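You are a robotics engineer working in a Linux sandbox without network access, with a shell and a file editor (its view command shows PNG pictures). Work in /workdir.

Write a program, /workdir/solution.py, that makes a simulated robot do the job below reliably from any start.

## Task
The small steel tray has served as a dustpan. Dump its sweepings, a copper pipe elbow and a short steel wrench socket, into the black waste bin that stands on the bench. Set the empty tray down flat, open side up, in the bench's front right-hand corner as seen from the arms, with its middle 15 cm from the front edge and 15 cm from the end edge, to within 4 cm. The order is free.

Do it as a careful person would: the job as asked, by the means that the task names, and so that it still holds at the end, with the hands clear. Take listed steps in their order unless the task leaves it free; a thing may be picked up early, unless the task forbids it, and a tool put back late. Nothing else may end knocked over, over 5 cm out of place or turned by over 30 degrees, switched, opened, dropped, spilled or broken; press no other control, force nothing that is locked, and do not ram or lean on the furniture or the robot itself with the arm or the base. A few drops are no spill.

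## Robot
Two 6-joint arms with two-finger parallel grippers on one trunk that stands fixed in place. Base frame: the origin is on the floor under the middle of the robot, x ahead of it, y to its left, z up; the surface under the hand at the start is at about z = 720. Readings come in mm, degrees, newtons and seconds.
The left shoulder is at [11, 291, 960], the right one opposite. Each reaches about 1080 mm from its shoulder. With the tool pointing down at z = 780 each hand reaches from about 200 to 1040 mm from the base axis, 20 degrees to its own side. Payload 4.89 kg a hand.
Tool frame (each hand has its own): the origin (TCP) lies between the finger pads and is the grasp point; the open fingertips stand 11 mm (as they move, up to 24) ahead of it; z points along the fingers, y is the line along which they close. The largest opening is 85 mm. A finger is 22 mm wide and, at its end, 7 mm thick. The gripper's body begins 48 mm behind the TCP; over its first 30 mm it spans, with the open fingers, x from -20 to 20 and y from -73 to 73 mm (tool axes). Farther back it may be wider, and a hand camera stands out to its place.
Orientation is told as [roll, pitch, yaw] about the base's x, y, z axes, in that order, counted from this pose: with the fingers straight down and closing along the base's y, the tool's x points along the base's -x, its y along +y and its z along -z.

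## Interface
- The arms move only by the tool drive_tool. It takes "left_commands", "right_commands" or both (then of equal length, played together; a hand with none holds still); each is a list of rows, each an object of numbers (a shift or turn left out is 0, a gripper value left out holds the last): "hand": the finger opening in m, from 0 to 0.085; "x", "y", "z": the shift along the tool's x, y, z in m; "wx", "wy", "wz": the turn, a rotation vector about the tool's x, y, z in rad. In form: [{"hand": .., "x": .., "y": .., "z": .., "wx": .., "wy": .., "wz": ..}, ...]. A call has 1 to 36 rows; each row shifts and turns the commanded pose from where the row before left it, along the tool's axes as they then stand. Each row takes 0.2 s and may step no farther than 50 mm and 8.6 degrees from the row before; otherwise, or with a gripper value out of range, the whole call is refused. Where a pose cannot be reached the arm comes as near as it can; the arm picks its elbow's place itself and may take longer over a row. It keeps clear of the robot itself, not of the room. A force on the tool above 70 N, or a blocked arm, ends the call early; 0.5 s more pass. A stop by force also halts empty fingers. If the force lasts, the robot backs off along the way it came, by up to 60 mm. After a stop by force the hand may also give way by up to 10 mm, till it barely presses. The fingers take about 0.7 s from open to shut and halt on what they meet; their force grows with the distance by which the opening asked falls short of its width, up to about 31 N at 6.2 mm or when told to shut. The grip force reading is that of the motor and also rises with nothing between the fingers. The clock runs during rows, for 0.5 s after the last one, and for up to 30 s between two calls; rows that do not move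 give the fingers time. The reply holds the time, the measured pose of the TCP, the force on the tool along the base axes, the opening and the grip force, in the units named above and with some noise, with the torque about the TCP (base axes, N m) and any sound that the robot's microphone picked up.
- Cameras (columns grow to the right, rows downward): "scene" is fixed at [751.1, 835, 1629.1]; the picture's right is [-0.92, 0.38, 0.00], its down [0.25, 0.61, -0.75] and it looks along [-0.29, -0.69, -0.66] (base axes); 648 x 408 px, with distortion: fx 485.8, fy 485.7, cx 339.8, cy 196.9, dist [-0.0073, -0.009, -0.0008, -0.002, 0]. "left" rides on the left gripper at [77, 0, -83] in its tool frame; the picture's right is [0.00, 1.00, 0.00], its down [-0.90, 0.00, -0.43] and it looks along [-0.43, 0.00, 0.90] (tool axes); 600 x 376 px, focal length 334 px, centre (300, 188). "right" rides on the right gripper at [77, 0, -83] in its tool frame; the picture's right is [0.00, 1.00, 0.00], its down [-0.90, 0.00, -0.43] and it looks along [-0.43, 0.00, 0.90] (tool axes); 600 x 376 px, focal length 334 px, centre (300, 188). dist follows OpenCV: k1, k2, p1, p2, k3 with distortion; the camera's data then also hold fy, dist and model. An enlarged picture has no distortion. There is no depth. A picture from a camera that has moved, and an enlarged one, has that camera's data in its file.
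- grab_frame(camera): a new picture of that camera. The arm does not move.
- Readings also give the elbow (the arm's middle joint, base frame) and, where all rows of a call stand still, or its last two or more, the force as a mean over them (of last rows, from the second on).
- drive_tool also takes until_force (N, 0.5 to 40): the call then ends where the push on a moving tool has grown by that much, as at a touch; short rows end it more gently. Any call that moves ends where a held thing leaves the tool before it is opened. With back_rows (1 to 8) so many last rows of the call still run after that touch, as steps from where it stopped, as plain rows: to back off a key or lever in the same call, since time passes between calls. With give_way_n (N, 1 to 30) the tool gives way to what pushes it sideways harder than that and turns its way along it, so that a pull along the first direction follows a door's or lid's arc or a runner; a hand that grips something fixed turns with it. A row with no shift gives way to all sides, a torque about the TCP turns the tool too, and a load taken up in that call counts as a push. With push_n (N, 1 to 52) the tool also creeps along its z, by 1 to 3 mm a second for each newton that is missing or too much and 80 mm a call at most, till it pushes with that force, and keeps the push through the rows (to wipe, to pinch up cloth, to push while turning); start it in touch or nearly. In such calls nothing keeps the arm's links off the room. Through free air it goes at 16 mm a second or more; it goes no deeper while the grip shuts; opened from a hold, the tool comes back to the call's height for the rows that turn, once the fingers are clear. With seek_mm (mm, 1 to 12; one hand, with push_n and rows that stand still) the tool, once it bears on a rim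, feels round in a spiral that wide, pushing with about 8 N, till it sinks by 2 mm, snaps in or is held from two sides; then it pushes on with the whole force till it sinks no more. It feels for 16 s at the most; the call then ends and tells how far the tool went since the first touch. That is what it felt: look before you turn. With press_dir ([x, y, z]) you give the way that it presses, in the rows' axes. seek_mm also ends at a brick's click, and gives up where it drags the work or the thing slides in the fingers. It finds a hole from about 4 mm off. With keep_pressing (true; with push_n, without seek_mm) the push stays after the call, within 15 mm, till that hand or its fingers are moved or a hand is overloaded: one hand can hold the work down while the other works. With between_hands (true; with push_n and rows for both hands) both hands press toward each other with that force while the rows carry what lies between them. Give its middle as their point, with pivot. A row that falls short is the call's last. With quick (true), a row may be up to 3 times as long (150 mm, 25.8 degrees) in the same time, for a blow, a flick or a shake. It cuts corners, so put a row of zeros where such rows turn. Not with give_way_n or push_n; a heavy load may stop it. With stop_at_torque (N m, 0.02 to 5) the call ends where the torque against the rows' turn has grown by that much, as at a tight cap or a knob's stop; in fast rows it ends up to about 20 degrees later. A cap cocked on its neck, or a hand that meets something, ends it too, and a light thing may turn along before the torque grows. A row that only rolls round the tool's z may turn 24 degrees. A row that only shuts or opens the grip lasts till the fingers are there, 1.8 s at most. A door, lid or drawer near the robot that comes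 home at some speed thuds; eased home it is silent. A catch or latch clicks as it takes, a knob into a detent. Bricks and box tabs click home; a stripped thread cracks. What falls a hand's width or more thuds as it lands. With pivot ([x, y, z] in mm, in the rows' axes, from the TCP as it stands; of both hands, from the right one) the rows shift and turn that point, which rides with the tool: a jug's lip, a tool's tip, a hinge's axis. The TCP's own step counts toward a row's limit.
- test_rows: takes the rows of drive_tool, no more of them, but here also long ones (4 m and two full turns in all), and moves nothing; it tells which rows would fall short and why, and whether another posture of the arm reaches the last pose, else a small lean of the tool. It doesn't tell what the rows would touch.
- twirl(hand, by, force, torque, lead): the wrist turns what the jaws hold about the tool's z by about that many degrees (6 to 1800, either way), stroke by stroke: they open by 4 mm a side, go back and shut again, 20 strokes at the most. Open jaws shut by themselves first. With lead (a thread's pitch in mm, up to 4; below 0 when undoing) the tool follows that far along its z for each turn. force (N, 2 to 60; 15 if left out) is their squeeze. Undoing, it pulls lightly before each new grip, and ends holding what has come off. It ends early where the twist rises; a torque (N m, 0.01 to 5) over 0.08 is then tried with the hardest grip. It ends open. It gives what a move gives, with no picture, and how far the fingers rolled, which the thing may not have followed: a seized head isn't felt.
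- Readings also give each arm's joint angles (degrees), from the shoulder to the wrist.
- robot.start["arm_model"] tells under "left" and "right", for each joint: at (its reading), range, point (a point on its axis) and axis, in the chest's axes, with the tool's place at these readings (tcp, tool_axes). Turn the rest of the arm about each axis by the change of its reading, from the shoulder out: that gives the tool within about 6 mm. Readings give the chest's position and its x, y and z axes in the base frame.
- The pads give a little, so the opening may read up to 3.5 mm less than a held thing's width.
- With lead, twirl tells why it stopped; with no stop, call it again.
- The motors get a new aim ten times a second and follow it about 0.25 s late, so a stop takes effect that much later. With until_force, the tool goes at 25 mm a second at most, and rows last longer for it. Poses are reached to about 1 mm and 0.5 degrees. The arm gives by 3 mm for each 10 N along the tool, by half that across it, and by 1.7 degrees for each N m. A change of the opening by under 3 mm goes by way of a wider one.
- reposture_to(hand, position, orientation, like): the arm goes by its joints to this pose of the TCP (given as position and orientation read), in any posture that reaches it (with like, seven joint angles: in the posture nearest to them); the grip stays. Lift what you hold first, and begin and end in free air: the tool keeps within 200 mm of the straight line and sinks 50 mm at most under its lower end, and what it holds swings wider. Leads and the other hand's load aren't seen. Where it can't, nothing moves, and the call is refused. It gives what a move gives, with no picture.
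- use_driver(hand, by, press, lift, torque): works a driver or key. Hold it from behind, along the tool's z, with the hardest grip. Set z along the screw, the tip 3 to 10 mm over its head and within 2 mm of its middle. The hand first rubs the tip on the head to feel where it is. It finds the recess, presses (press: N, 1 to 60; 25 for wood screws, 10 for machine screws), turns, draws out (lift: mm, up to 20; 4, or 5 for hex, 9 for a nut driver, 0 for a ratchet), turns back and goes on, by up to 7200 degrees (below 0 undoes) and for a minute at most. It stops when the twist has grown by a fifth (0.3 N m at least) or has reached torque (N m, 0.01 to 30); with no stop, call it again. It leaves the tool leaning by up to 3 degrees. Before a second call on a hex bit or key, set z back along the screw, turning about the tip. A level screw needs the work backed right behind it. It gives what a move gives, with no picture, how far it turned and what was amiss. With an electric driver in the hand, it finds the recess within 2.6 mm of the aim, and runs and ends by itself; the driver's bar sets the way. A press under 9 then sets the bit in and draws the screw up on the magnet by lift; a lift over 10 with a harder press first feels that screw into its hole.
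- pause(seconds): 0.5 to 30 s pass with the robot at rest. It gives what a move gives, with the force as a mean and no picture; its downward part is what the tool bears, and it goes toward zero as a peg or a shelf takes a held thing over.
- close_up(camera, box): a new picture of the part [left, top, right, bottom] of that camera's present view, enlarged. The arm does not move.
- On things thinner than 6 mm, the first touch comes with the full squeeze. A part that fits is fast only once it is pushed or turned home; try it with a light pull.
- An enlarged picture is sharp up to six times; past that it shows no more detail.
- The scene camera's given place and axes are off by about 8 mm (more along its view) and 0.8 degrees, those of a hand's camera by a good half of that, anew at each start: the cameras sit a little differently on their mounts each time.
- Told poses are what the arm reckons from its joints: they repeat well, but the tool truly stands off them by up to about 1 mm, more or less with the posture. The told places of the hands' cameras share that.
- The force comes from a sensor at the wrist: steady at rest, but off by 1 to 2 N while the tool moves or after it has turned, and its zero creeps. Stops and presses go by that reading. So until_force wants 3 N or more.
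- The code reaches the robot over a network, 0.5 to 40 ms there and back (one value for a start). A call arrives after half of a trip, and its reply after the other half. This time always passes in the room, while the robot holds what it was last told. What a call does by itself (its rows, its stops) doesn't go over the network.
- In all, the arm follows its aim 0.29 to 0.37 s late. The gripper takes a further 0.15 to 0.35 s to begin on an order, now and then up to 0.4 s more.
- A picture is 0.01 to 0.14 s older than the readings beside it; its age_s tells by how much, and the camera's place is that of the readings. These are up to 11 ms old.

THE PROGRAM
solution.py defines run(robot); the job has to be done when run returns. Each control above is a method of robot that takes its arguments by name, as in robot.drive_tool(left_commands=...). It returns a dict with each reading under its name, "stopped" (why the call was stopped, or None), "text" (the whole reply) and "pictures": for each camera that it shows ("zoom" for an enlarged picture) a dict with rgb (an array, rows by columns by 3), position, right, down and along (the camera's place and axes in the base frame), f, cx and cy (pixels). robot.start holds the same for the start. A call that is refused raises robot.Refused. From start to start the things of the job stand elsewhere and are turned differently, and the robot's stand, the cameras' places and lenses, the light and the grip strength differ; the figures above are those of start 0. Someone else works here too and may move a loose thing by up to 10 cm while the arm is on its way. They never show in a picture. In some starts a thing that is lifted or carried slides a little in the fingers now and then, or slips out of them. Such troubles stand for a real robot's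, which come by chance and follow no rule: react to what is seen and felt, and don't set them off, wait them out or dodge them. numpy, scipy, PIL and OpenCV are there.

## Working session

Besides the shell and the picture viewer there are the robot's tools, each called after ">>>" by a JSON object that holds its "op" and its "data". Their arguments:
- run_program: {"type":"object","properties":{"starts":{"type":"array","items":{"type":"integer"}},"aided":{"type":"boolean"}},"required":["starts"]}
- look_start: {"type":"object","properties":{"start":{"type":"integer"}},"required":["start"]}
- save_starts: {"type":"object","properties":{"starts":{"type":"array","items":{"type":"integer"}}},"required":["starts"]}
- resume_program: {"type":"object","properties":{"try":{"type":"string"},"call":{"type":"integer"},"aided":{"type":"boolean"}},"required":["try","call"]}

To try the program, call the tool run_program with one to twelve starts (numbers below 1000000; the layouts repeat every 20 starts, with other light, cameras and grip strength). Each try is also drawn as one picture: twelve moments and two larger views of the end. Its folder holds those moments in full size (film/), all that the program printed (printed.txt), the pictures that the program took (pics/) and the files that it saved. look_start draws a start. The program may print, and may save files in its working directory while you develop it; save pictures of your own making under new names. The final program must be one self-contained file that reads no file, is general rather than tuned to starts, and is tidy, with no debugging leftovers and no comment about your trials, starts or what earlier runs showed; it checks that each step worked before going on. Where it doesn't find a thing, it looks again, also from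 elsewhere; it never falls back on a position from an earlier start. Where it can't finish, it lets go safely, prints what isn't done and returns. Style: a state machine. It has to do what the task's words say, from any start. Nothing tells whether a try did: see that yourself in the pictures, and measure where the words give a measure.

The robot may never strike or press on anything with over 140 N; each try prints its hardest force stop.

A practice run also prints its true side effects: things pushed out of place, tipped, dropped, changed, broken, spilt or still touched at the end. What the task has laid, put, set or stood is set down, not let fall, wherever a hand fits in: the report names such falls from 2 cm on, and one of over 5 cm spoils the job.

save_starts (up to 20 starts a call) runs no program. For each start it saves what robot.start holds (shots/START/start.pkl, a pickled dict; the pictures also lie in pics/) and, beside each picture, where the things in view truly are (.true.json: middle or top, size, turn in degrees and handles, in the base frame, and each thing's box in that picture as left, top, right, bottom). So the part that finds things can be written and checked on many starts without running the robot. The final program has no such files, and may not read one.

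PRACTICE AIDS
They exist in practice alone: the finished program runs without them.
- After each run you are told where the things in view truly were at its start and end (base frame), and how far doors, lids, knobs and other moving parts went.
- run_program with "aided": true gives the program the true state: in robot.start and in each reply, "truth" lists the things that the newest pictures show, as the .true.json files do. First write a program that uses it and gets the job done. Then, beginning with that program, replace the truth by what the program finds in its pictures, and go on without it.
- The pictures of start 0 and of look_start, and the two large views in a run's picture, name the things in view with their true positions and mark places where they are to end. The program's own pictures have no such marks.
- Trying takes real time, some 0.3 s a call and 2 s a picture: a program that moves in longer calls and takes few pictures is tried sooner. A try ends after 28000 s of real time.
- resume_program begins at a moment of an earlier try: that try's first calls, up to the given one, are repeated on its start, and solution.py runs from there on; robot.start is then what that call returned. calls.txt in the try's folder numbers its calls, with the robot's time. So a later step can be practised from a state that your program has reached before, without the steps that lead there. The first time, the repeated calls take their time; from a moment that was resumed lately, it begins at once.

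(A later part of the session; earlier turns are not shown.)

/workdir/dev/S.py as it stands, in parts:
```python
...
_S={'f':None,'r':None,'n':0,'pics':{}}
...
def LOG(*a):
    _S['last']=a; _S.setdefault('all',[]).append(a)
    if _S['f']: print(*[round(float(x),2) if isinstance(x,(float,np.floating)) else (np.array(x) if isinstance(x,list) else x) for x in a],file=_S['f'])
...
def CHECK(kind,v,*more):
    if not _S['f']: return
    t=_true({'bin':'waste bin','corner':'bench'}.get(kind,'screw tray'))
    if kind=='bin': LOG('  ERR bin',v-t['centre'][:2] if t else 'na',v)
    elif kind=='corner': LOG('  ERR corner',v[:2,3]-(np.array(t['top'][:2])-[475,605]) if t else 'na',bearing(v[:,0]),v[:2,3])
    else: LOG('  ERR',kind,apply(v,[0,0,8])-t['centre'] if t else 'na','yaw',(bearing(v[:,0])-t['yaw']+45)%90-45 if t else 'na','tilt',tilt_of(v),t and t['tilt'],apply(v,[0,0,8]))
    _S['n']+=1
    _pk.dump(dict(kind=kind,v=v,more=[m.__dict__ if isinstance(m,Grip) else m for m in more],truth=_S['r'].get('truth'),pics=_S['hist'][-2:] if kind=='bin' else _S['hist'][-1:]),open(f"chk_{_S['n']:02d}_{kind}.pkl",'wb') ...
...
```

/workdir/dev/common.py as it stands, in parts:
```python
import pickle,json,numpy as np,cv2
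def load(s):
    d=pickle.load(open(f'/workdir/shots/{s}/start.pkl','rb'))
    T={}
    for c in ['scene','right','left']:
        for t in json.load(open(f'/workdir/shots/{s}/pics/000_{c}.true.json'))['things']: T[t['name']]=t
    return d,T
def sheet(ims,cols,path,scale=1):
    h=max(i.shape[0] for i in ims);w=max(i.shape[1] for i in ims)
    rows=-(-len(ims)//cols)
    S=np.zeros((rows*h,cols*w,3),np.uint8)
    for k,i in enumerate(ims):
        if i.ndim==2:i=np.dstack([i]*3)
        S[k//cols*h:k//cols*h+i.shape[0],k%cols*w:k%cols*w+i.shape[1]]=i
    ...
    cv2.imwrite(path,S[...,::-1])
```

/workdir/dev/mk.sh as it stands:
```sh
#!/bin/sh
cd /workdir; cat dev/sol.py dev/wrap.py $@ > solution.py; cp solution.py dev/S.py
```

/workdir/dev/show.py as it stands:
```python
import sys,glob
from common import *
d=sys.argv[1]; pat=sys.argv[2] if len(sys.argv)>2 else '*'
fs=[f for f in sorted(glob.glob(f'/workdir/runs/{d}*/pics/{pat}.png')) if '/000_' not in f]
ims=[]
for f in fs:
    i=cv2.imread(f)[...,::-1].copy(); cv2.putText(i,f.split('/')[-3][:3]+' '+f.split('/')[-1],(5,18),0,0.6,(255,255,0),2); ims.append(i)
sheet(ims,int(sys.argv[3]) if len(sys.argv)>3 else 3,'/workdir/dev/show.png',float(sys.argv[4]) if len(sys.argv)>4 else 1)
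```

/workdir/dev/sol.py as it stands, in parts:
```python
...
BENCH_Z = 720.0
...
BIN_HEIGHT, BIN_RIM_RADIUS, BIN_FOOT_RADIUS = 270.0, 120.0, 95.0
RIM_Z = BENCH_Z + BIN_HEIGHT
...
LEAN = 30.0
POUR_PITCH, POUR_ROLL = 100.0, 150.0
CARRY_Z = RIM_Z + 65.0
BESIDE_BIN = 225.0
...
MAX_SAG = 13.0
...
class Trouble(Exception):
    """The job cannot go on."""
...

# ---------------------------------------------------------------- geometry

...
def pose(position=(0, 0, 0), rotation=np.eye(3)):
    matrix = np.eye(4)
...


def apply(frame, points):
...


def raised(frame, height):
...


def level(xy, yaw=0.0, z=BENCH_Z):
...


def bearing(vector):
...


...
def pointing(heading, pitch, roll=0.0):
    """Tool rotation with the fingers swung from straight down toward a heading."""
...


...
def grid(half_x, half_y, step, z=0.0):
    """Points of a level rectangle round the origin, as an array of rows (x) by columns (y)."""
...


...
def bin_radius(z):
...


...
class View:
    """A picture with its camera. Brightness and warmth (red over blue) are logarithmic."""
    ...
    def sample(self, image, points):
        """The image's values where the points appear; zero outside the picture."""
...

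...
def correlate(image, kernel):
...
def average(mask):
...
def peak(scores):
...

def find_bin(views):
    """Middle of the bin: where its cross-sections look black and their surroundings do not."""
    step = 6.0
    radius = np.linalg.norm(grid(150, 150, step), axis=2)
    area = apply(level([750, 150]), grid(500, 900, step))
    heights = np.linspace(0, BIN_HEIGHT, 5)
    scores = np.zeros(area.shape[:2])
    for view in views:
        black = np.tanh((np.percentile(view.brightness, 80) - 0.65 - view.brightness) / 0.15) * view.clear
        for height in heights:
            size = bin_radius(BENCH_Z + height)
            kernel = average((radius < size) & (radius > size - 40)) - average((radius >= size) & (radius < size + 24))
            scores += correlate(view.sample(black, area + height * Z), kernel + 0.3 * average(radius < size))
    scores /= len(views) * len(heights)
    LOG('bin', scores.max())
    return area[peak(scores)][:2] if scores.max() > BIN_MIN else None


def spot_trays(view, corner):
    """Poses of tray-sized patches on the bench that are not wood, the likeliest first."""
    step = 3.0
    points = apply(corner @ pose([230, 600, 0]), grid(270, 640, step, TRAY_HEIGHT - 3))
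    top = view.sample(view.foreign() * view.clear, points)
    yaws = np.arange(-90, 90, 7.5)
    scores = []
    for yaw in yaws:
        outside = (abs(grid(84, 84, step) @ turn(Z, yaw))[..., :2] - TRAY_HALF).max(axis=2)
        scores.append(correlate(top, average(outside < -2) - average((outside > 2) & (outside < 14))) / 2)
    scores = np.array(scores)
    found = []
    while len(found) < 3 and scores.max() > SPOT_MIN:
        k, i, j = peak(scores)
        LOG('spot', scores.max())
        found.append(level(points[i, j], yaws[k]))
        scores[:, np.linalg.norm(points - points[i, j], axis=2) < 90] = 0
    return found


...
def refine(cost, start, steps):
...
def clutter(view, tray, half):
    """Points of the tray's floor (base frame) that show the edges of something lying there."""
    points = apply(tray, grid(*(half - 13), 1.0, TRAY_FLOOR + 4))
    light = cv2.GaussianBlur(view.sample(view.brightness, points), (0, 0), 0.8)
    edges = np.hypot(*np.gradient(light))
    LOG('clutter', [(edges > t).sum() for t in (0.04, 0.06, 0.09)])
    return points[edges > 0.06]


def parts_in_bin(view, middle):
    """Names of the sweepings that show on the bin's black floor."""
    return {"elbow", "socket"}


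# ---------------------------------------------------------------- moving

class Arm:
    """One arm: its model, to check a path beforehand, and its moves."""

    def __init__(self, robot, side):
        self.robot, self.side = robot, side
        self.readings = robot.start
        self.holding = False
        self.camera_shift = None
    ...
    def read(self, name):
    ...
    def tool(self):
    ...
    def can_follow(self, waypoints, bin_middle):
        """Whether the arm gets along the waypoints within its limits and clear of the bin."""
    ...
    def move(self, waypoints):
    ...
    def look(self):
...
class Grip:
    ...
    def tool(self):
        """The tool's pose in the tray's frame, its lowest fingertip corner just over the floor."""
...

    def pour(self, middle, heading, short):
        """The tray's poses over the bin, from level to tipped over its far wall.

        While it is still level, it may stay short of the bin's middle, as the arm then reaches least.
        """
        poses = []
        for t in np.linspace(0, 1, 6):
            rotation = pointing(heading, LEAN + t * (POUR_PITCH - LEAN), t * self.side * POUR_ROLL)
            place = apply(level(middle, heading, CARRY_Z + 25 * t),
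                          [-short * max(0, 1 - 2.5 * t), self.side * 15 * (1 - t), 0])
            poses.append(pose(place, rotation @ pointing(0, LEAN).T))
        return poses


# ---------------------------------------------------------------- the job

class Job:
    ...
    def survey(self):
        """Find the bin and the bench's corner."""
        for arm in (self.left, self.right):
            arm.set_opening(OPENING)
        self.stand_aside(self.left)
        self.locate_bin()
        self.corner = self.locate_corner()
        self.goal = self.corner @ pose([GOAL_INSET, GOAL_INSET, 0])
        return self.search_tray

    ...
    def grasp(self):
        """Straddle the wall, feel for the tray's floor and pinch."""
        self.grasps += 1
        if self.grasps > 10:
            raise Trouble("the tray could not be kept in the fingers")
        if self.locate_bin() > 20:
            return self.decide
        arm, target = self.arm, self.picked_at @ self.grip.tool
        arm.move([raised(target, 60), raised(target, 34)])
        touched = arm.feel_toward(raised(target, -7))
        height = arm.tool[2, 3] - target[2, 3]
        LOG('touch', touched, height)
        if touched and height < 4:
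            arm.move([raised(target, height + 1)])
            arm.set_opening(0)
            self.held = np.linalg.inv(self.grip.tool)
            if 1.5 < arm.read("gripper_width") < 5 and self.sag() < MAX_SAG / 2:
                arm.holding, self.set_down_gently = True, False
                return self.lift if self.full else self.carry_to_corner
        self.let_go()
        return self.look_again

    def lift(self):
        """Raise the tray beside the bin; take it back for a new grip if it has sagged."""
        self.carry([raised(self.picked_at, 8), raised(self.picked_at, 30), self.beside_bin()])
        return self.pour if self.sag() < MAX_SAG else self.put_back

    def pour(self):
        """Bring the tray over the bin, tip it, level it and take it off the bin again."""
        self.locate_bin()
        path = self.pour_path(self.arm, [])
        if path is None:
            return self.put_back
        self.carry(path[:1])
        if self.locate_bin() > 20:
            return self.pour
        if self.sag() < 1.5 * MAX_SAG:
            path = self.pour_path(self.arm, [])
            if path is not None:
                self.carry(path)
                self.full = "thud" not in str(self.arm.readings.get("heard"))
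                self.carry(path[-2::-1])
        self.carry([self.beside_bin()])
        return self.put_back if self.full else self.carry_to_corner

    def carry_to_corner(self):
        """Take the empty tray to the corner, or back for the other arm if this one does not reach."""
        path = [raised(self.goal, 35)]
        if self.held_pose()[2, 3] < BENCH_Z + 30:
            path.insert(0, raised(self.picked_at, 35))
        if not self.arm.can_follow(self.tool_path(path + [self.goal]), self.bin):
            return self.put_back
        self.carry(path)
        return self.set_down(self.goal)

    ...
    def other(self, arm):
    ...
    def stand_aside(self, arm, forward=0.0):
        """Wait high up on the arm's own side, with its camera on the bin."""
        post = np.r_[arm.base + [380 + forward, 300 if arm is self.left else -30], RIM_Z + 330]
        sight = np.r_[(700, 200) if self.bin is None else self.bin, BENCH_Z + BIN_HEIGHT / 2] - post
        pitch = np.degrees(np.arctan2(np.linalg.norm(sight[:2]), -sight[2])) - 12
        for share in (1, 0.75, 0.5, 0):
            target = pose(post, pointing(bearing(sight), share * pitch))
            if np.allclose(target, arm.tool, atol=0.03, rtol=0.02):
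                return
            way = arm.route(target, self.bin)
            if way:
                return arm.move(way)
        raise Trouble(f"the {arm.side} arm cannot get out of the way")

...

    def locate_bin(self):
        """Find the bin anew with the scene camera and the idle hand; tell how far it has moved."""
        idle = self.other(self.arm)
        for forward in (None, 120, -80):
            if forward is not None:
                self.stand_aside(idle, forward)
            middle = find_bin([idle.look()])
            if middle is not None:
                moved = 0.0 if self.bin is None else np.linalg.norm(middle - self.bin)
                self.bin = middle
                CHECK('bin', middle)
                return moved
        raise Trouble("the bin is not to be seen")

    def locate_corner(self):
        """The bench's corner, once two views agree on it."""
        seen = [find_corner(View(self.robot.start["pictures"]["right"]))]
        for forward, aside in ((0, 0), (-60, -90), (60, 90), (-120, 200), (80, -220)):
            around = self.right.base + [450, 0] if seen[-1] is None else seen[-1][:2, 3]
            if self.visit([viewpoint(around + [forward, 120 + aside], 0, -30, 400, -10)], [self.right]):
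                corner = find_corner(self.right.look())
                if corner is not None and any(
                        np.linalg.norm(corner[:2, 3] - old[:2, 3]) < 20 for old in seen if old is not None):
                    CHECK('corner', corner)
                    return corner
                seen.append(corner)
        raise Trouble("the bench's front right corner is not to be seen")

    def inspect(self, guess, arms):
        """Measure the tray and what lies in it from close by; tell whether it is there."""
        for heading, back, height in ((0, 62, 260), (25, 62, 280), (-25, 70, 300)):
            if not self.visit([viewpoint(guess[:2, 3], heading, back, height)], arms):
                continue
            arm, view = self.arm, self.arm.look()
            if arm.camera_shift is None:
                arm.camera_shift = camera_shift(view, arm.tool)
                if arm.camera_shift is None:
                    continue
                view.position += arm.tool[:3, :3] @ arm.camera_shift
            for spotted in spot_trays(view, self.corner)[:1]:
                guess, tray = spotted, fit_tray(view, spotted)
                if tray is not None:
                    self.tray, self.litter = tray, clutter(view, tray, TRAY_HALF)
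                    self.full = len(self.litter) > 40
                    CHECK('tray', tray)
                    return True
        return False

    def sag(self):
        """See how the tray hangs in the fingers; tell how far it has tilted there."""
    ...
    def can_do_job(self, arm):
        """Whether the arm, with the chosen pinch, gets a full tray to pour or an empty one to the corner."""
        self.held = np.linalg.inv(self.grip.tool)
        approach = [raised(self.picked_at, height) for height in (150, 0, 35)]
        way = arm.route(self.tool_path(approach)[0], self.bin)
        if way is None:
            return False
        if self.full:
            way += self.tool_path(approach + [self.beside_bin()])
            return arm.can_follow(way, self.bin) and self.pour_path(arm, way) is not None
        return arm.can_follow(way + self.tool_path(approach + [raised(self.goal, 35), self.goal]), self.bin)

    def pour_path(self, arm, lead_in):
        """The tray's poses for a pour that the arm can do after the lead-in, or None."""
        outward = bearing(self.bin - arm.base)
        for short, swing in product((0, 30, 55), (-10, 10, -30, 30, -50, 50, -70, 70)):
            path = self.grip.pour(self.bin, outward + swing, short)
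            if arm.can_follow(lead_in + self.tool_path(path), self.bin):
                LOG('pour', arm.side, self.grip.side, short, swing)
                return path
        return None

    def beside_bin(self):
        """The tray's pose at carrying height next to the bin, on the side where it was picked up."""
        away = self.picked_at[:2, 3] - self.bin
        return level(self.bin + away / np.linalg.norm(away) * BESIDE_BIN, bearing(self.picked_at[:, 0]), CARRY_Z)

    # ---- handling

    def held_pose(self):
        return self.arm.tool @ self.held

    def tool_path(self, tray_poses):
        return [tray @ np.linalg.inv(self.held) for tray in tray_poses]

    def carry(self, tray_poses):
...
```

View /workdir/dev/show.png

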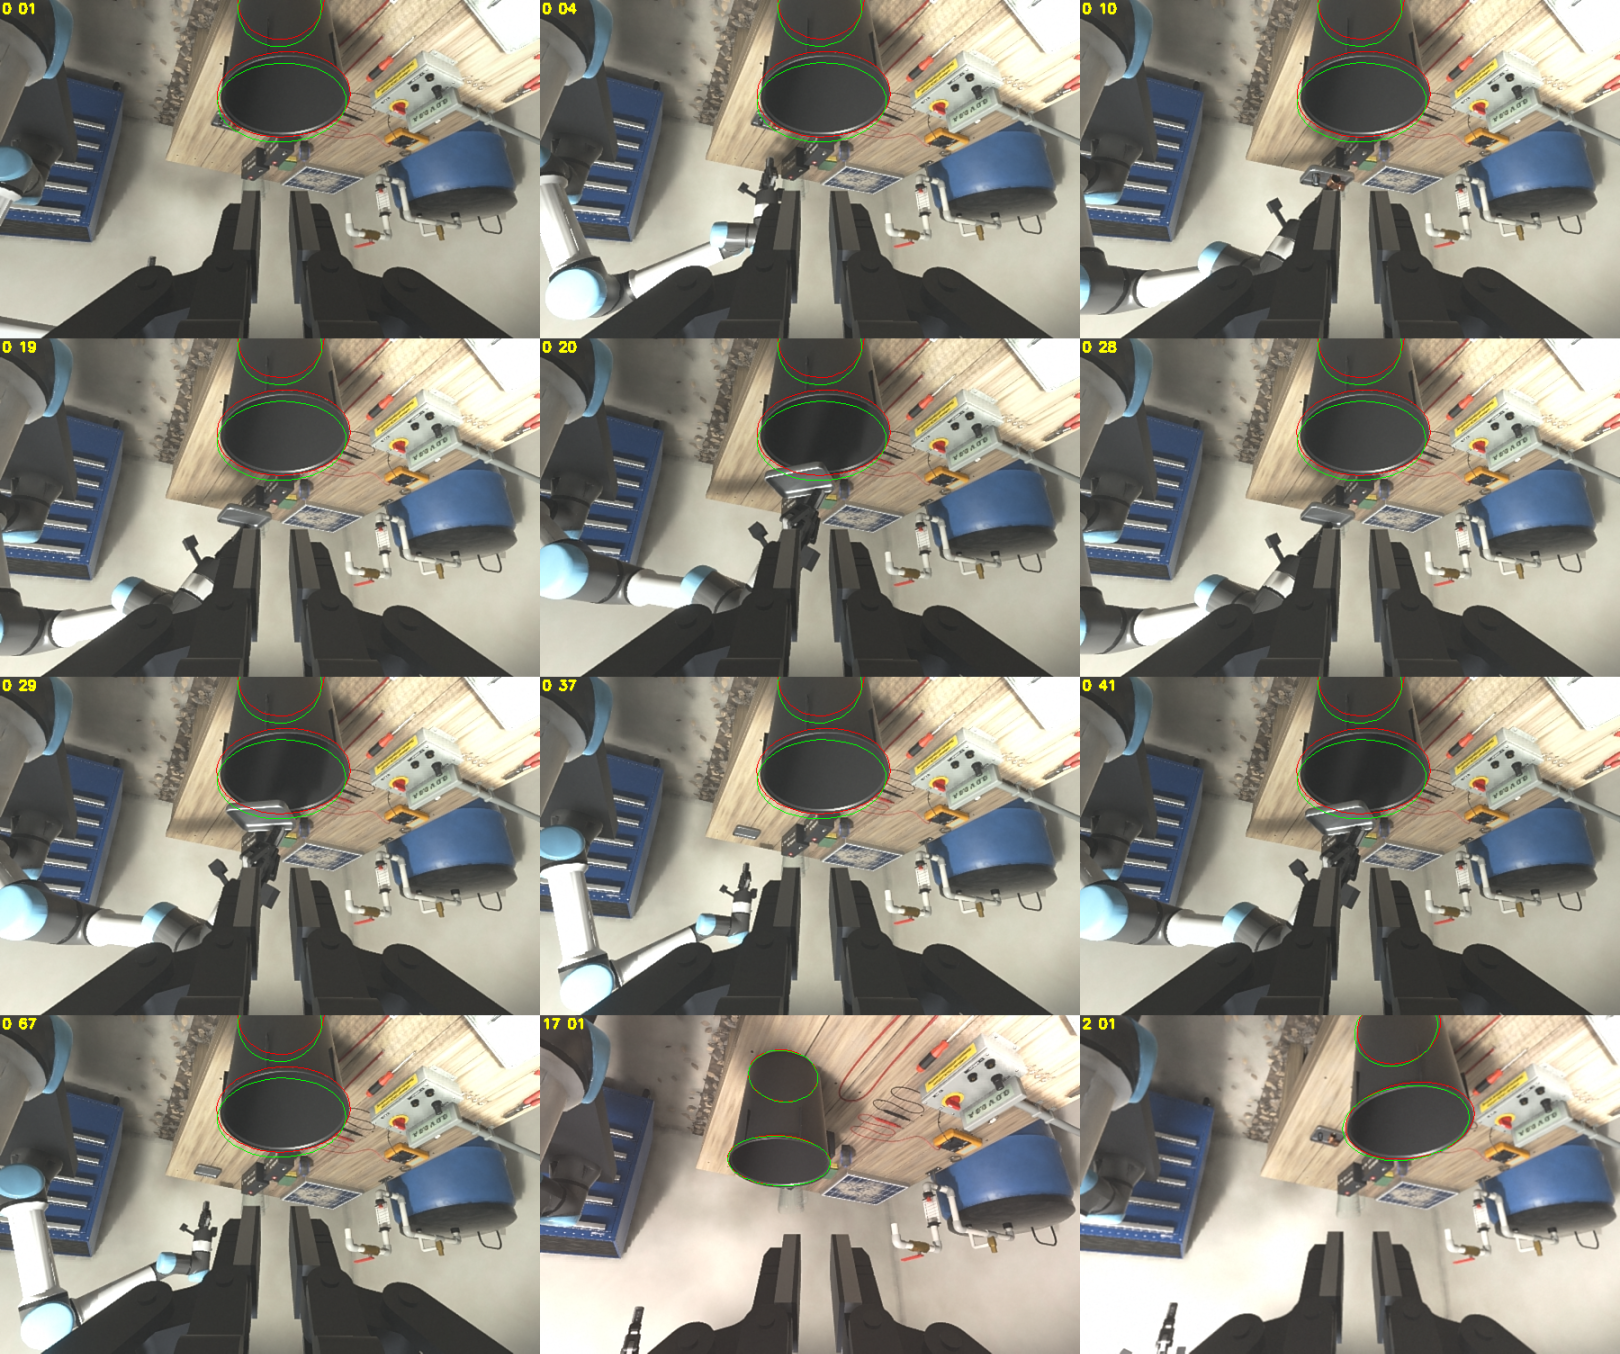

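```bash
cd /workdir/dev; python3 - <<'E'
from common import *
d,T=load(2)
for k,v in d['arm_model']['left'].items(): print(k,v)
for s in range(20):
    d,T=load(s); print(s,T['screw tray']['centre'][:2],T['waste bin']['centre'][:2], T['waste bin'].get('yaw'))
print(T['waste bin'])
E
python3 show.py 009_start 'x' 2>/dev/null; ls /workdir/runs/009_start2/pics/*zoom*.png /workdir/runs/009_start17/pics/*zoom*.png; python3 show.py 009_start '*zoom*' 2 1
```

```text
at [24.61, -8.35, 0.0, 74.51, 66.05, 89.97, 24.66]
range [[-170.0, 170.0], [-95.0, 112.0], [0.0, 0.0], [2.0, 164.0], [-66.0, 273.0], [-170.0, 170.0], [-175.0, 175.0]]
point [[60.0, 420.0, 0.0], [2.5, 294.5, 0.0], [2.5, 294.5, 0.0], [1.0, 439.3, 420.5], [327.0, 290.0, 578.9], [274.1, 174.6, 578.9], [364.8, 132.9, 478.7]]
axis [[0.0, 0.0, -1.0], [0.4165, 0.9092, 0.0], [0.0, 0.0, 0.0], [0.4165, 0.9092, 0.0], [-0.4165, -0.9092, 0.0], [0.9092, -0.4165, -0.0019], [0.0019, -0.0003, 1.0]]
slides [False, False, False, False, False, False, False]
tcp [364.5, 133.0, 336.7]
tool_axes [[-1.0, -0.0008, 0.0019], [-0.0008, 1.0, 0.0003], [-0.0019, 0.0003, -1.0]]
0 [660.0, -70.0] [620.0, 411.0] -18.0
1 [710.0, -20.0] [684.0, 309.0] -113.0
2 [710.0, -20.0] [700.0, 435.0] -94.0
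3 [660.0, 30.0] [633.0, 330.0] -155.0
4 [660.0, -70.0] [619.0, 389.0] 21.0
5 [710.0, 30.0] [716.0, 313.0] 5.0
6 [660.0, -20.0] [628.0, 385.0] 147.0
7 [610.0, 30.0] [565.0, 373.0] 179.0
8 [610.0, -20.0] [581.0, 288.0] -65.0
9 [710.0, 30.0] [671.0, 309.0] -92.0
10 [710.0, -70.0] [654.0, 220.0] 176.0
11 [660.0, 30.0] [620.0, 527.0] 92.0
12 [710.0, 30.0] [656.0, 320.0] -88.0
13 [660.0, -20.0] [633.0, 400.0] -7.0
14 [610.0, -20.0] [563.0, 507.0] 77.0
15 [660.0, 30.0] [623.0, 344.0] 6.0
16 [610.0, -20.0] [582.0, 229.0] -84.0
17 [610.0, 30.0] [607.0, 227.0] 1.0
18 [710.0, -70.0] [655.0, 320.0] -97.0
19 [660.0, -70.0] [651.0, 180.0] -4.0
{'name': 'waste bin', 'centre': [651.0, 180.0, 855.0], 'size': [240.0, 240.0, 270.0], 'yaw': -4.0, 'tilt': 0, 'foot_top_z': [720.0, 990.0], 'box': [267, 167, 432, 354]}
/workdir/runs/009_start17/pics/045_zoom.png
/workdir/runs/009_start2/pics/093_zoom.png
```

View /workdir/dev/show.png

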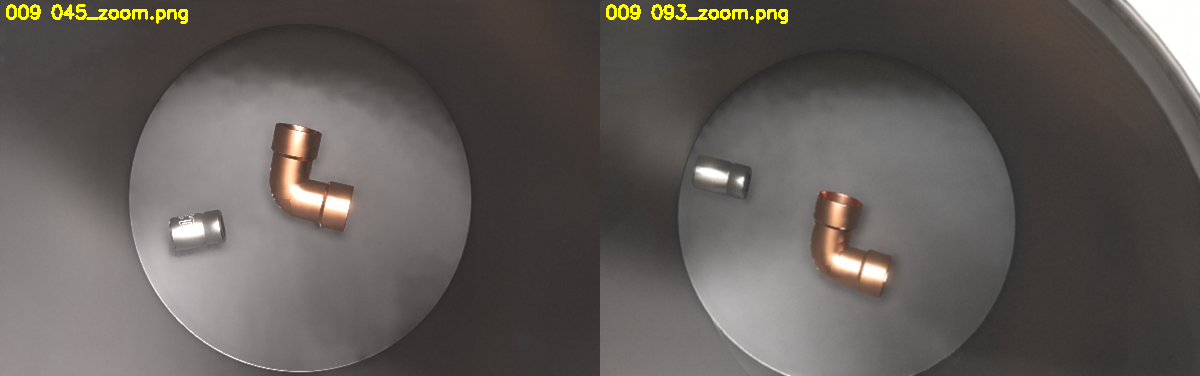

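```bash
cd /workdir/dev && python3 - <<'E'
s=open('sol.py').read()
def sub(a,b,new):
    global s
    i=s.index(a); j=s.index(b,i); s=s[:i]+new+s[j:]
def rep(a,b):
    global s
    assert a in s,a
    s=s.replace(a,b)
sub('def find_bin(views)','def spot_trays','''def bin_outline(view, middle, grow):
    """Points round the bin's outline as the camera sees it from above, grown by a margin."""
    toward = view.position[:2] - middle
    flare = (BIN_RIM_RADIUS - BIN_FOOT_RADIUS) * (view.position[2] - BENCH_Z) / BIN_HEIGHT
    tangent = np.arccos(min((BIN_FOOT_RADIUS + flare) / np.linalg.norm(toward), 1))
    steps = np.linspace(0, 4, 120)
    angle = np.interp(steps, [0, 2, 2.6, 3.4, 4], np.array([-2 * np.pi, 0, 0, 0, 0]) + tangent * np.array([1, -1, -1, 1, 1]))
    z = np.interp(steps, [0, 2, 2.6, 3.4, 4], [RIM_Z, RIM_Z, BENCH_Z, BENCH_Z, RIM_Z])
    radius = bin_radius(z) + grow
    return apply(level(middle, bearing(toward), 0), np.c_[radius * np.cos(angle), radius * np.sin(angle), z])


def find_bin(view):
    """Middle of the bin, or None: where its cross-sections look black and their surroundings do not."""
    step = 8.0
    radius = np.linalg.norm(grid(150, 150, step), axis=2)
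    area = apply(level([750, 150]), grid(500, 900, step))
    black = np.tanh((np.percentile(view.brightness, 80) - 0.65 - view.brightness) / 0.15) * view.clear
    scores = np.zeros(area.shape[:2])
    for height in np.linspace(0, BIN_HEIGHT, 5):
        beyond = radius - bin_radius(BENCH_Z + height)
        kernel = average(abs(beyond + 20) < 20) - average(abs(beyond - 12) < 12) + 0.3 * average(beyond < 0)
        scores += correlate(view.sample(black, area + height * Z), kernel)

    def mismatch(middle):
        inner, outer = (np.vstack([bin_outline(view, middle, sign * m) for m in (4, 9, 16)]) for sign in (-1, 1))
        seen = view.sample(view.clear, inner) * view.sample(view.clear, outer)
        contrast = np.tanh((view.sample(view.brightness, outer) - view.sample(view.brightness, inner)) / 0.5)
        return -np.sum(contrast * seen) / max(seen.sum(), len(seen) / 2)

    result = refine(mismatch, area[peak(scores)][:2], [15, 15])
    LOG('bin', scores.max() / 5, -result.fun)
    return result.x if result.fun < -BIN_MIN else None


''')
rep('find_bin([idle.look()])','find_bin(idle.look())')
rep("for t in (0.04, 0.06, 0.09)])\n    return points[edges > 0.06]","for t in (0.06, 0.08, 0.1, 0.13)])\n    return points[edges > 0.1]")
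sub('def parts_in_bin','# ------------------------------------------------------------','''def parts_in_bin(view, middle):
    """Names of the sweepings on the bin's floor: copper shows by its colour, steel by its glints."""
    offsets = grid(110, 110, 1.0, 12)
    points = apply(level(middle), offsets)
    inside = (np.linalg.norm(offsets, axis=2) < BIN_FOOT_RADIUS + 8) & (view.sample(view.clear, points) > 0)
    warmth, light = view.sample(view.warmth, points), view.sample(view.brightness, points)
    copper = inside & (warmth > np.median(warmth[inside]) + 0.4)
    glints = cv2.cornerMinEigenVal(cv2.GaussianBlur(light, (0, 0), 1.0), 15)
    apart = inside & (cv2.dilate(copper.astype(np.uint8), np.ones((23, 23))) == 0)
    LOG('inbin', copper.sum(), 1000 * glints[apart].max())
    return {name for name, seen in (("elbow", copper.sum() > 300), ("socket", glints[apart].max() > 0.002)) if seen}


''')
sub('    def pour(self, middle','# ------------------------------------------------------------','''    def pour(self, middle, heading, short):
        """The tool's poses over the bin, with the tray from level to tipped over its free long side.

        While it is still level, it may stay short of the bin's middle, as the arm then reaches least.
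        """
        centre = pose(-self.tool[:3, :3].T @ self.tool[:3, 3])
        poses = []
        for t in np.linspace(0, 1, 6):
            rotation = pointing(heading, LEAN + t * (POUR_PITCH - LEAN), t * self.side * POUR_ROLL)
            place = apply(level(middle, heading, CARRY_Z + 25 * t),
                          [-short * max(0, 1 - 2.5 * t), self.side * 15 * (1 - t), 0])
            poses.append(pose(place, rotation) @ np.linalg.inv(centre))
        return poses


''')
sub('    def pour(self):','    def carry_to_corner','''    def pour(self):
        """Bring the tray over the bin, tip it, level it and take it off the bin again."""
        self.arm.move(self.pour_poses[:1])
        way_back = [self.beside_bin()]
        if self.bin_has_moved():
            if self.plan_pour(self.arm, []):
                return self.pour
        elif self.sag() < 1.5 * MAX_SAG:
            self.arm.move(self.pour_poses[1:])
            self.full = "thud" not in str(self.arm.readings.get("heard"))
            way_back = self.pour_poses[-2::-1] + way_back
        self.arm.move(way_back)
        return self.put_back if self.full else self.carry_to_corner

''')
rep('if self.locate_bin() > 20:','if self.bin_has_moved():')
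rep('self.carry([raised(self.picked_at, 8), raised(self.picked_at, 30), self.beside_bin()])','self.arm.move([raised(self.arm.tool, 8), raised(self.arm.tool, 30), self.beside_bin()])')
rep('self.carry([self.beside_bin()])','self.arm.move([self.beside_bin()])')
sub('            way += self.tool_path(approach + [self.beside','        return arm.can_follow(way + self','''            way += self.tool_path(approach) + [self.beside_bin()]
            return arm.can_follow(way, self.bin) and self.plan_pour(arm, way)
''')
sub('    def pour_path(','    # ---- handling','''    def plan_pour(self, arm, lead_in):
        """Look for a pour that the arm can do after the lead-in; tell whether there is one."""
        outward = bearing(self.bin - arm.base)
        for short, swing in product((0, 30, 55), (-10, 10, -30, 30, -50, 50, -70, 70)):
            self.pour_poses = self.grip.pour(self.bin, outward + swing, short)
            if arm.can_follow(lead_in + self.pour_poses, self.bin):
                LOG('pour', arm.side, self.grip.side, short, swing)
                return True
        return False

    def beside_bin(self):
        """The tool's pose with the tray at carrying height next to the bin, toward where it was picked up."""
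        away = self.picked_at[:2, 3] - self.bin
        place = self.bin + away / np.linalg.norm(away) * BESIDE_BIN
        return level(place, bearing(self.picked_at[:, 0]), CARRY_Z) @ self.grip.tool

''')
sub('    def locate_bin(self)','    def locate_corner','''    def locate_bin(self):
        """The bin's middle as the idle hand sees it."""
        idle = self.other(self.arm)
        for forward in (None, 120, -80):
            if forward is not None:
                self.stand_aside(idle, forward)
            middle = find_bin(idle.look())
            if middle is not None:
                CHECK('bin', middle)
                return middle
        raise Trouble("the bin is not to be seen")

    def bin_has_moved(self):
        middle = self.locate_bin()
        moved = np.linalg.norm(middle - self.bin) > 15
        if moved:
            self.bin = middle
        return moved

''')
rep('''        self.stand_aside(self.left)
        self.locate_bin()
''','''        for _ in range(2):
            self.stand_aside(self.left)
            self.bin = self.locate_bin()
''')
rep('''        for heading, back, height in ((0, 62, 260), (25, 62, 280), (-25, 70, 300)):
            if not''','''        for swing, back, height in ((0, 62, 260), (25, 62, 280), (-25, 70, 300)):
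            heading = (bearing(guess[:, 0]) + 45) % 90 - 45 + swing
            if not''')
rep("-sight[2])) - 12","-sight[2])) - 14")
open('sol.py','w').write(s)
E
./mk.sh; cat > tbin.py <<'E'
import sys,glob,pickle,time
from common import *; import S
from S import *
last=None
for f in sorted(sum([glob.glob(f'/workdir/runs/{p}*/chk_*_bin.pkl') for p in sys.argv[1:]],[])):
    d=pickle.load(open(f,'rb')); p=d['pics'][-1]; v=View(p)
    tr=[t['centre'] for t in d['truth'] or [] if t['name']=='waste bin']
    t0=time.time(); b=find_bin(v); t1=time.time()
    key=f.split('/')[-2]
    if key!=last: print('\n',key[9:],end=': ')
    last=key
    print(None if b is None else np.round(b-tr[0][:2]).astype(int) if tr else '?', '%.2f'%S._S['last'][2],end=' ')
print(t1-t0)
E
python3 tbin.py 009
```

```text
 0: [-7 24] 0.58 [-7 24] 0.55 [-7 24] 0.56 [-7 24] 0.52 [-6 24] 0.54 [-7 24] 0.60 [-7 24] 0.52 [-7 24] 0.58 [-7 24] 0.59 [-7 24] 0.52 [-7 24] 0.55 [-7 24] 0.57 [-7 24] 0.61 [-7 24] 0.53 [-7 24] 0.57 [-7 24] 0.59 [-7 24] 0.54 [-7 24] 0.58 [-7 24] 0.60 [-7 24] 0.61 [-7 24] 0.54 [-7 24] 0.59 [-7 24] 0.59 
 17: [-1 16] 0.56 [-1 18] 0.56 [ 2 -5] 0.64 [ 0 -5] 0.67 
 2: [-5 27] 0.62 [ -7 -11] 0.53 [ -7 -11] 0.56 [ -6 -10] 0.52 [ -8 -13] 0.59 [ -7 -11] 0.64 [3 7] 0.64 [3 7] 0.64 0.05346512794494629
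```

>>> {"op": "run_program", "data": {"starts": [21,23,24,25,27,29,31,34,36,37,38,39], "aided": true}}

```text
start 21: the program ran to its end; ended at 62 s after 47 calls; force stops 0; side effects: none; picture: runs/010_start21/film.png
truly, at the start (base frame, mm): copper elbow middle [734.0, -20.0, 736.0], turned -90.0 degrees; waste bin middle [684.0, 309.0, 855.0], turned -113.0 degrees; socket middle [682.0, -20.0, 738.0], turned -90.0 degrees; screw tray middle [710.0, -20.0, 728.0], turned -90.0 degrees; plank bench top top [1040.0, 140.0, 720.0], turned -90.0 degrees
truly, at the end (base frame, mm): copper elbow middle [736.0, 333.0, 737.0], turned -27.0 degrees; waste bin middle [684.0, 308.0, 855.0], turned -113.0 degrees; socket middle [644.0, 248.0, 732.0], turned -16.0 degrees; screw tray middle [713.0, -319.0, 728.0], turned -91.0 degrees; plank bench top top [1040.0, 140.0, 720.0], turned -90.0 degrees
Done: the elbow and the socket are in the bin, and the empty tray stands in the corner.

start 23: the program ran to its end; ended at 58 s after 38 calls; force stops 0; side effects: none; picture: runs/010_start23/film.png
truly, at the start (base frame, mm): copper elbow middle [684.0, 30.0, 736.0], turned -90.0 degrees; waste bin middle [633.0, 330.0, 855.0], turned -155.0 degrees; socket middle [632.0, 30.0, 738.0], turned -90.0 degrees; screw tray middle [660.0, 30.0, 728.0], turned -90.0 degrees; plank bench top top [990.0, 190.0, 720.0], turned -90.0 degrees
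truly, at the end (base frame, mm): copper elbow middle [627.0, 325.0, 736.0], turned -85.0 degrees; waste bin middle [631.0, 329.0, 855.0], turned -155.0 degrees; socket middle [665.0, 263.0, 732.0], turned -90.0 degrees; screw tray middle [665.0, -274.0, 728.0], turned -90.0 degrees
Done: the elbow and the socket are in the bin, and the empty tray stands in the corner.

start 24: the program ran to its end; ended at 62 s after 38 calls; force stops 0; side effects: none; picture: runs/010_start24/film.png
truly, at the start (base frame, mm): copper elbow middle [684.0, -70.0, 736.0], turned -90.0 degrees; waste bin middle [619.0, 389.0, 855.0], turned 21.0 degrees; socket middle [632.0, -70.0, 738.0], turned -90.0 degrees; screw tray middle [660.0, -70.0, 728.0], turned -90.0 degrees; plank bench top top [990.0, 90.0, 720.0], turned -90.0 degrees
truly, at the end (base frame, mm): copper elbow middle [636.0, 425.0, 746.0], turned 4.0 degrees; waste bin middle [619.0, 389.0, 855.0], turned 21.0 degrees; socket middle [601.0, 439.0, 732.0], turned -117.0 degrees; screw tray middle [667.0, -368.0, 728.0], turned -90.0 degrees; plank bench top top [990.0, 90.0, 720.0], turned -90.0 degrees
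Done: the elbow and the socket are in the bin, and the empty tray stands in the corner.

start 25: the program ran to its end; ended at 93 s after 98 calls; force stops 0; side effects: none; picture: runs/010_start25/film.png
truly, at the start (base frame, mm): copper elbow middle [734.0, 30.0, 736.0], turned -90.0 degrees; waste bin middle [716.0, 313.0, 855.0], turned 5.0 degrees; socket middle [682.0, 30.0, 738.0], turned -90.0 degrees; screw tray middle [710.0, 30.0, 728.0], turned -90.0 degrees; plank bench top top [1040.0, 190.0, 720.0], turned -90.0 degrees
truly, at the end (base frame, mm): copper elbow middle [738.0, 373.0, 737.0], turned -84.0 degrees; waste bin middle [715.0, 312.0, 855.0], turned 5.0 degrees; socket middle [657.0, 274.0, 738.0], turned 85.0 degrees; screw tray middle [717.0, -278.0, 728.0], turned -90.0 degrees; plank bench top top [1040.0, 190.0, 720.0], turned -90.0 degrees
Done: the elbow and the socket are in the bin, and the empty tray stands in the corner.

start 27: the program ran to its end; ended at 58 s after 38 calls; force stops 0; side effects: none; picture: runs/010_start27/film.png
truly, at the start (base frame, mm): copper elbow middle [634.0, 30.0, 736.0], turned -90.0 degrees; waste bin middle [565.0, 373.0, 855.0], turned 179.0 degrees; socket middle [582.0, 30.0, 738.0], turned -90.0 degrees; screw tray middle [610.0, 30.0, 728.0], turned -90.0 degrees; plank bench top top [940.0, 190.0, 720.0], turned -90.0 degrees
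truly, at the end (base frame, mm): copper elbow middle [630.0, 409.0, 746.0], turned -86.0 degrees; waste bin middle [564.0, 372.0, 855.0], turned 180.0 degrees; socket middle [604.0, 320.0, 732.0], turned 130.0 degrees; screw tray middle [613.0, -275.0, 728.0], turned -90.0 degrees; plank bench top top [940.0, 190.0, 720.0], turned -90.0 degrees
Done: the elbow and the socket are in the bin, and the empty tray stands in the corner.

start 29: the program ran to its end; ended at 61 s after 38 calls; force stops 0; side effects: none; picture: runs/010_start29/film.png
truly, at the start (base frame, mm): copper elbow middle [734.0, 30.0, 736.0], turned -90.0 degrees; waste bin middle [671.0, 309.0, 855.0], turned -92.0 degrees; socket middle [682.0, 30.0, 738.0], turned -90.0 degrees; screw tray middle [710.0, 30.0, 728.0], turned -90.0 degrees; plank bench top top [1040.0, 190.0, 720.0], turned -90.0 degrees
truly, at the end (base frame, mm): copper elbow middle [677.0, 326.0, 746.0], turned 50.0 degrees; waste bin middle [669.0, 308.0, 855.0], turned -92.0 degrees; socket middle [668.0, 232.0, 732.0], turned -27.0 degrees; screw tray middle [718.0, -271.0, 728.0], turned -91.0 degrees; plank bench top top [1040.0, 190.0, 720.0], turned -90.0 degrees
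Done: the elbow and the socket are in the bin, and the empty tray stands in the corner.

start 31: the program ran to its end; ended at 81 s after 44 calls; force stops 0; side effects: none; picture: runs/010_start31/film.png
truly, at the start (base frame, mm): copper elbow middle [684.0, 30.0, 736.0], turned -90.0 degrees; waste bin middle [620.0, 527.0, 855.0], turned 92.0 degrees; socket middle [632.0, 30.0, 738.0], turned -90.0 degrees; screw tray middle [660.0, 30.0, 728.0], turned -90.0 degrees; plank bench top top [990.0, 190.0, 720.0], turned -90.0 degrees
truly, at the end (base frame, mm): copper elbow middle [577.0, 463.0, 737.0], turned 14.0 degrees; waste bin middle [619.0, 526.0, 855.0], turned 92.0 degrees; socket middle [543.0, 502.0, 732.0], turned -136.0 degrees; screw tray middle [660.0, -270.0, 728.0], turned -90.0 degrees; plank bench top top [990.0, 190.0, 720.0], turned -90.0 degrees
Done: the elbow and the socket are in the bin, and the empty tray stands in the corner.

start 34: the program ran to its end; ended at 64 s after 38 calls; force stops 0; side effects: none; picture: runs/010_start34/film.png
truly, at the start (base frame, mm): copper elbow middle [634.0, -20.0, 736.0], turned -90.0 degrees; waste bin middle [563.0, 507.0, 855.0], turned 77.0 degrees; socket middle [582.0, -20.0, 738.0], turned -90.0 degrees; screw tray middle [610.0, -20.0, 728.0], turned -90.0 degrees; plank bench top top [940.0, 140.0, 720.0], turned -90.0 degrees
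truly, at the end (base frame, mm): copper elbow middle [530.0, 478.0, 737.0], turned 125.0 degrees; waste bin middle [561.0, 508.0, 855.0], turned 77.0 degrees; socket middle [602.0, 450.0, 732.0], turned -114.0 degrees; screw tray middle [618.0, -317.0, 728.0], turned -90.0 degrees; plank bench top top [940.0, 140.0, 720.0], turned -90.0 degrees
Done: the elbow and the socket are in the bin, and the empty tray stands in the corner.

start 36: the program ran to its end; ended at 63 s after 38 calls; force stops 0; side effects: none; picture: runs/010_start36/film.png
truly, at the start (base frame, mm): copper elbow middle [634.0, -20.0, 736.0], turned -90.0 degrees; waste bin middle [582.0, 229.0, 855.0], turned -84.0 degrees; socket middle [582.0, -20.0, 738.0], turned -90.0 degrees; screw tray middle [610.0, -20.0, 728.0], turned -90.0 degrees; plank bench top top [940.0, 140.0, 720.0], turned -90.0 degrees
truly, at the end (base frame, mm): copper elbow middle [613.0, 257.0, 736.0], turned 133.0 degrees; waste bin middle [582.0, 229.0, 855.0], turned -83.0 degrees; socket middle [580.0, 151.0, 732.0], turned 45.0 degrees; screw tray middle [613.0, -319.0, 728.0], turned -90.0 degrees; plank bench top top [940.0, 140.0, 720.0], turned -90.0 degrees
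Done: the elbow and the socket are in the bin, and the empty tray stands in the corner.

start 37: the program ran to its end; ended at 60 s after 40 calls; force stops 0; side effects: none; picture: runs/010_start37/film.png
truly, at the start (base frame, mm): copper elbow middle [634.0, 30.0, 736.0], turned -90.0 degrees; waste bin middle [607.0, 227.0, 855.0], turned 1.0 degrees; socket middle [582.0, 30.0, 738.0], turned -90.0 degrees; screw tray middle [610.0, 30.0, 728.0], turned -90.0 degrees; plank bench top top [940.0, 190.0, 720.0], turned -90.0 degrees
truly, at the end (base frame, mm): copper elbow middle [614.0, 218.0, 737.0], turned 138.0 degrees; waste bin middle [606.0, 227.0, 855.0], turned 1.0 degrees; socket middle [571.0, 190.0, 732.0], turned 132.0 degrees; screw tray middle [619.0, -267.0, 728.0], turned -90.0 degrees; plank bench top top [940.0, 190.0, 720.0], turned -90.0 degrees
Done: the elbow and the socket are in the bin, and the empty tray stands in the corner.

start 38: the program ran to its end; ended at 62 s after 38 calls; force stops 0; side effects: none; picture: runs/010_start38/film.png
truly, at the start (base frame, mm): copper elbow middle [734.0, -70.0, 736.0], turned -90.0 degrees; waste bin middle [655.0, 320.0, 855.0], turned -97.0 degrees; socket middle [682.0, -70.0, 738.0], turned -90.0 degrees; screw tray middle [710.0, -70.0, 728.0], turned -90.0 degrees; plank bench top top [1040.0, 90.0, 720.0], turned -90.0 degrees
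truly, at the end (base frame, mm): copper elbow middle [693.0, 306.0, 736.0], turned 148.0 degrees; waste bin middle [654.0, 319.0, 855.0], turned -97.0 degrees; socket middle [652.0, 260.0, 732.0], turned -43.0 degrees; screw tray middle [715.0, -374.0, 728.0], turned -90.0 degrees; plank bench top top [1040.0, 90.0, 720.0], turned -90.0 degrees
Done: the elbow and the socket are in the bin, and the empty tray stands in the corner.

start 39: the program ran to its end; ended at 63 s after 38 calls; force stops 0; side effects: none; picture: runs/010_start39/film.png
truly, at the start (base frame, mm): copper elbow middle [684.0, -70.0, 736.0], turned -90.0 degrees; waste bin middle [651.0, 180.0, 855.0], turned -4.0 degrees; socket middle [632.0, -70.0, 738.0], turned -90.0 degrees; screw tray middle [660.0, -70.0, 728.0], turned -90.0 degrees; plank bench top top [990.0, 90.0, 720.0], turned -90.0 degrees
truly, at the end (base frame, mm): copper elbow middle [638.0, 204.0, 737.0], turned 34.0 degrees; waste bin middle [651.0, 180.0, 855.0], turned -4.0 degrees; socket middle [677.0, 99.0, 733.0], turned 92.0 degrees; screw tray middle [659.0, -373.0, 728.0], turned -90.0 degrees; plank bench top top [990.0, 90.0, 720.0], turned -90.0 degrees
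Done: the elbow and the socket are in the bin, and the empty tray stands in the corner.
```

```bash
cd /workdir/dev; cat > summ.py <<'E'
import sys,glob,re
for d in sorted(sum([glob.glob(f'/workdir/runs/{p}*') for p in sys.argv[1].split(',')],[])):
    L=open(d+'/log.txt').read().split('\n')
    print('==',d.split('/')[-1],' '.join(l[6:10] for l in L if l.startswith('STATE')))
    for k in sys.argv[2:]:
        if k.startswith('E'):
            print('  ',k,' '.join(re.sub(r'\s+',' ',(re.search(r'ERR \w+ (\[.*?\]|na)',l).group(1))) for l in L if l.startswith('  ERR '+k[1:]))[:260])
        else: print('  ',k,'|'.join(re.sub(r'\s+',' ',l[len(k)+1:]) for l in L if l.startswith(k+' '))[:260])
E
python3 summ.py 010 Ebin Ecorner fingers fit Etray pour inbin
```

```text
== 010_start21 surv sear deci gras deci gras lift pour pour pour pour pour carr look deci chec fini
   Ebin [1.4 5.9] [1. 5.1] [-8.1 28.4] [-8.1 28.3] [-10.3 44.4] [0.1 6.5] [-2.1 24.2] [-9.4 37.9] [-12.7 52.4]
   Ecorner [-6. -3.3]
   fingers 0.63 [ 1 -3]
   fit 0.55|0.55
   Etray [-1. -1.1 0. ] [-1.5 -0.8 0. ]
   pour right -1 0 -10|right -1 30 -10|right -1 30 -10|right -1 0 -10|right -1 30 -10|right -1 30 -10
   inbin 822 43.53
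== 010_start23 surv sear deci gras lift pour carr look deci chec fini
   Ebin [-7.1 7.5] [-6.2 6.8] [-5.9 5.2] [-6.2 5.7]
   Ecorner [-6.4 -8. ]
   fingers 0.69 [-12 7]
   fit 0.57|0.59
   Etray [-3.6 0.8 0. ] [-3.8 1.1 0. ]
   pour right -1 0 -10
   inbin 681 36.29
== 010_start24 surv sear deci gras lift pour carr look deci chec fini
   Ebin [-9.2 26.5] [-4. 2.8] [-3.5 -0.2] [-3.4 3.4]
   Ecorner [ 2.1 -2.8]
   fingers 0.67 [ 1 17]
   fit 0.42|0.42
   Etray [ 1. -0.1 0. ] [ 0.4 -0.5 0. ]
   pour right -1 30 -10
   inbin 637 19.68
== 010_start25 surv sear deci gras lift pour pour pour pour pour pour pour pour pour pour pour pour pour pour pour pour pour pour pour pour pour pour pour pour pour pour pour pour pour pour pour carr look deci chec fini
   Ebin [-4.4 15.8] [-5.3 15.2] [-4.6 11. ] [-14. 41.6] [-5.3 14.3] [-13. 39.4] [-4.9 14.7] [-13.8 41.1] [-5. 14.8] [-13.9 41. ] [-5.3 14.8] [-14.3 41.4] [-5.7 15.5] [-14.3 41.6] [-6. 15.7] [-14.1 41.8] [-5.4 15.5] [-14.9 42.8] [-5.6 15.8] [-15.3 44.2] [-5.5 15.7] [-1
   Ecorner [-3.1 -9.9]
   fingers 0.64 [-14 9]
   fit 0.63|0.62
   Etray [-2.9 1.3 0. ] [-2.8 0.9 0. ]
   pour right -1 30 -10|right -1 55 -10|right -1 30 -10|right -1 55 -10|right -1 30 -10|right -1 55 -10|right -1 30 -10|right -1 55 -10|right -1 30 -10|right -1 55 -10|right -1 30 -10|right -1 55 -10|right -1 30 -10|right -1 55 -10|right -1 30 -10|right -1 55 -10|righ
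   inbin 543 40.25
== 010_start27 surv sear deci gras lift pour carr look deci chec fini
   Ebin [ 1.6 16.5] [6.2 1.4] [6.2 0.7] [ 4.2 -4. ]
   Ecorner [-6.4 -9.5]
   fingers 0.69 [-12 -3]
   fit 0.52|0.53
   Etray [-2.2 -0.6 0. ] [-3. -0.4 0. ]
   pour right -1 0 -10
   inbin 807 36.69
== 010_start29 surv sear deci gras lift pour carr look deci chec fini
   Ebin [ 2.6 -2.7] [ 2.4 -2.8] [ 2.4 -3.4] [ 1.1 -1.3]
   Ecorner [-3.8 -0.6]
   fingers 0.7 [-4 8]
   fit 0.58|0.59
   Etray [-0.8 0.9 0. ] [-0.9 1.5 0. ]
   pour right -1 0 -10
   inbin 633 23.81
== 010_start31 surv sear deci deci gras lift pour carr look sear deci chec fini
   Ebin [6. 6.1] [4.9 8.5] [ 3.7 -3.2] [ 5. -1.5]
   Ecorner [-3.5 -6.6]
   fingers 0.69 [-10 6]|0.66 [22 2]
   fit 0.57|0.5|0.58
   Etray [-2.7 -0.8 0. ] [0.1 0.6 0. ] [-2.9 -0. 0. ]
   pour left -1 0 30|left -1 0 30
   inbin 855 46.74
== 010_start34 surv sear deci gras lift pour carr look deci chec fini
   Ebin [-6.2 7.2] [-5.1 4.7] [-5.1 4. ] [-5. 4.4]
   Ecorner [-6.5 -2.9]
   fingers 0.68 [11 9]
   fit 0.47|0.46
   Etray [-5. -0.9 0. ] [-4.9 -0.5 0. ]
   pour right -1 55 -10
   inbin 715 37.66
== 010_start36 surv sear deci gras lift pour carr look deci chec fini
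   Ebin [-0.7 25.4] [ 4.2 -1.7] [ 4.5 -2.1] [5.9 1.4]
   Ecorner [-0.7 -1.6]
   fingers 0.59 [3 6]
   fit 0.4|0.4
   Etray [ 1.7 -0.1 0. ] [ 1.3 -0.7 0. ]
   pour right -1 0 -10
   inbin 656 23.45
== 010_start37 surv sear deci gras lift pour pour carr look deci chec fini
   Ebin [-2.2 -0.9] [-5.8 28.4] [-5.2 28.6] [-1.5 4.3] [-3.6 3. ]
   Ecorner [-3.4 0. ]
   fingers 0.56 [15 15]
   fit 0.5|0.54
   Etray [-3.9 0.1 0. ] [-3.6 0.6 0. ]
   pour right -1 0 -10|right -1 0 -10
   inbin 582 26.79
== 010_start38 surv sear deci gras lift pour carr look deci chec fini
   Ebin [-3.1 15. ] [-4.2 16.8] [-3.6 15.8] [-3.6 16. ]
   Ecorner [-3.9 -8.4]
   fingers 0.68 [-8 7]
   fit 0.57|0.57
   Etray [-2.3 -0.3 0. ] [-2.4 -0.1 0. ]
   pour right -1 0 -10
   inbin 816 23.55
== 010_start39 surv sear deci gras lift pour carr look deci chec fini
   Ebin [3.5 2.3] [4.6 1. ] [ 4.5 -0.2] [4.1 0.3]
   Ecorner [-10.7 -7.1]
   fingers 0.67 [-14 -8]
   fit 0.58|0.59
   Etray [-3. 0.3 0. ] [-2.6 0.9 0. ]
   pour right -1 0 -10
   inbin 682 24.94
```

```bash
cd /workdir/dev; python3 vbin.py 010_start25 010_start21 010_start37
```

```text
(no output)
```

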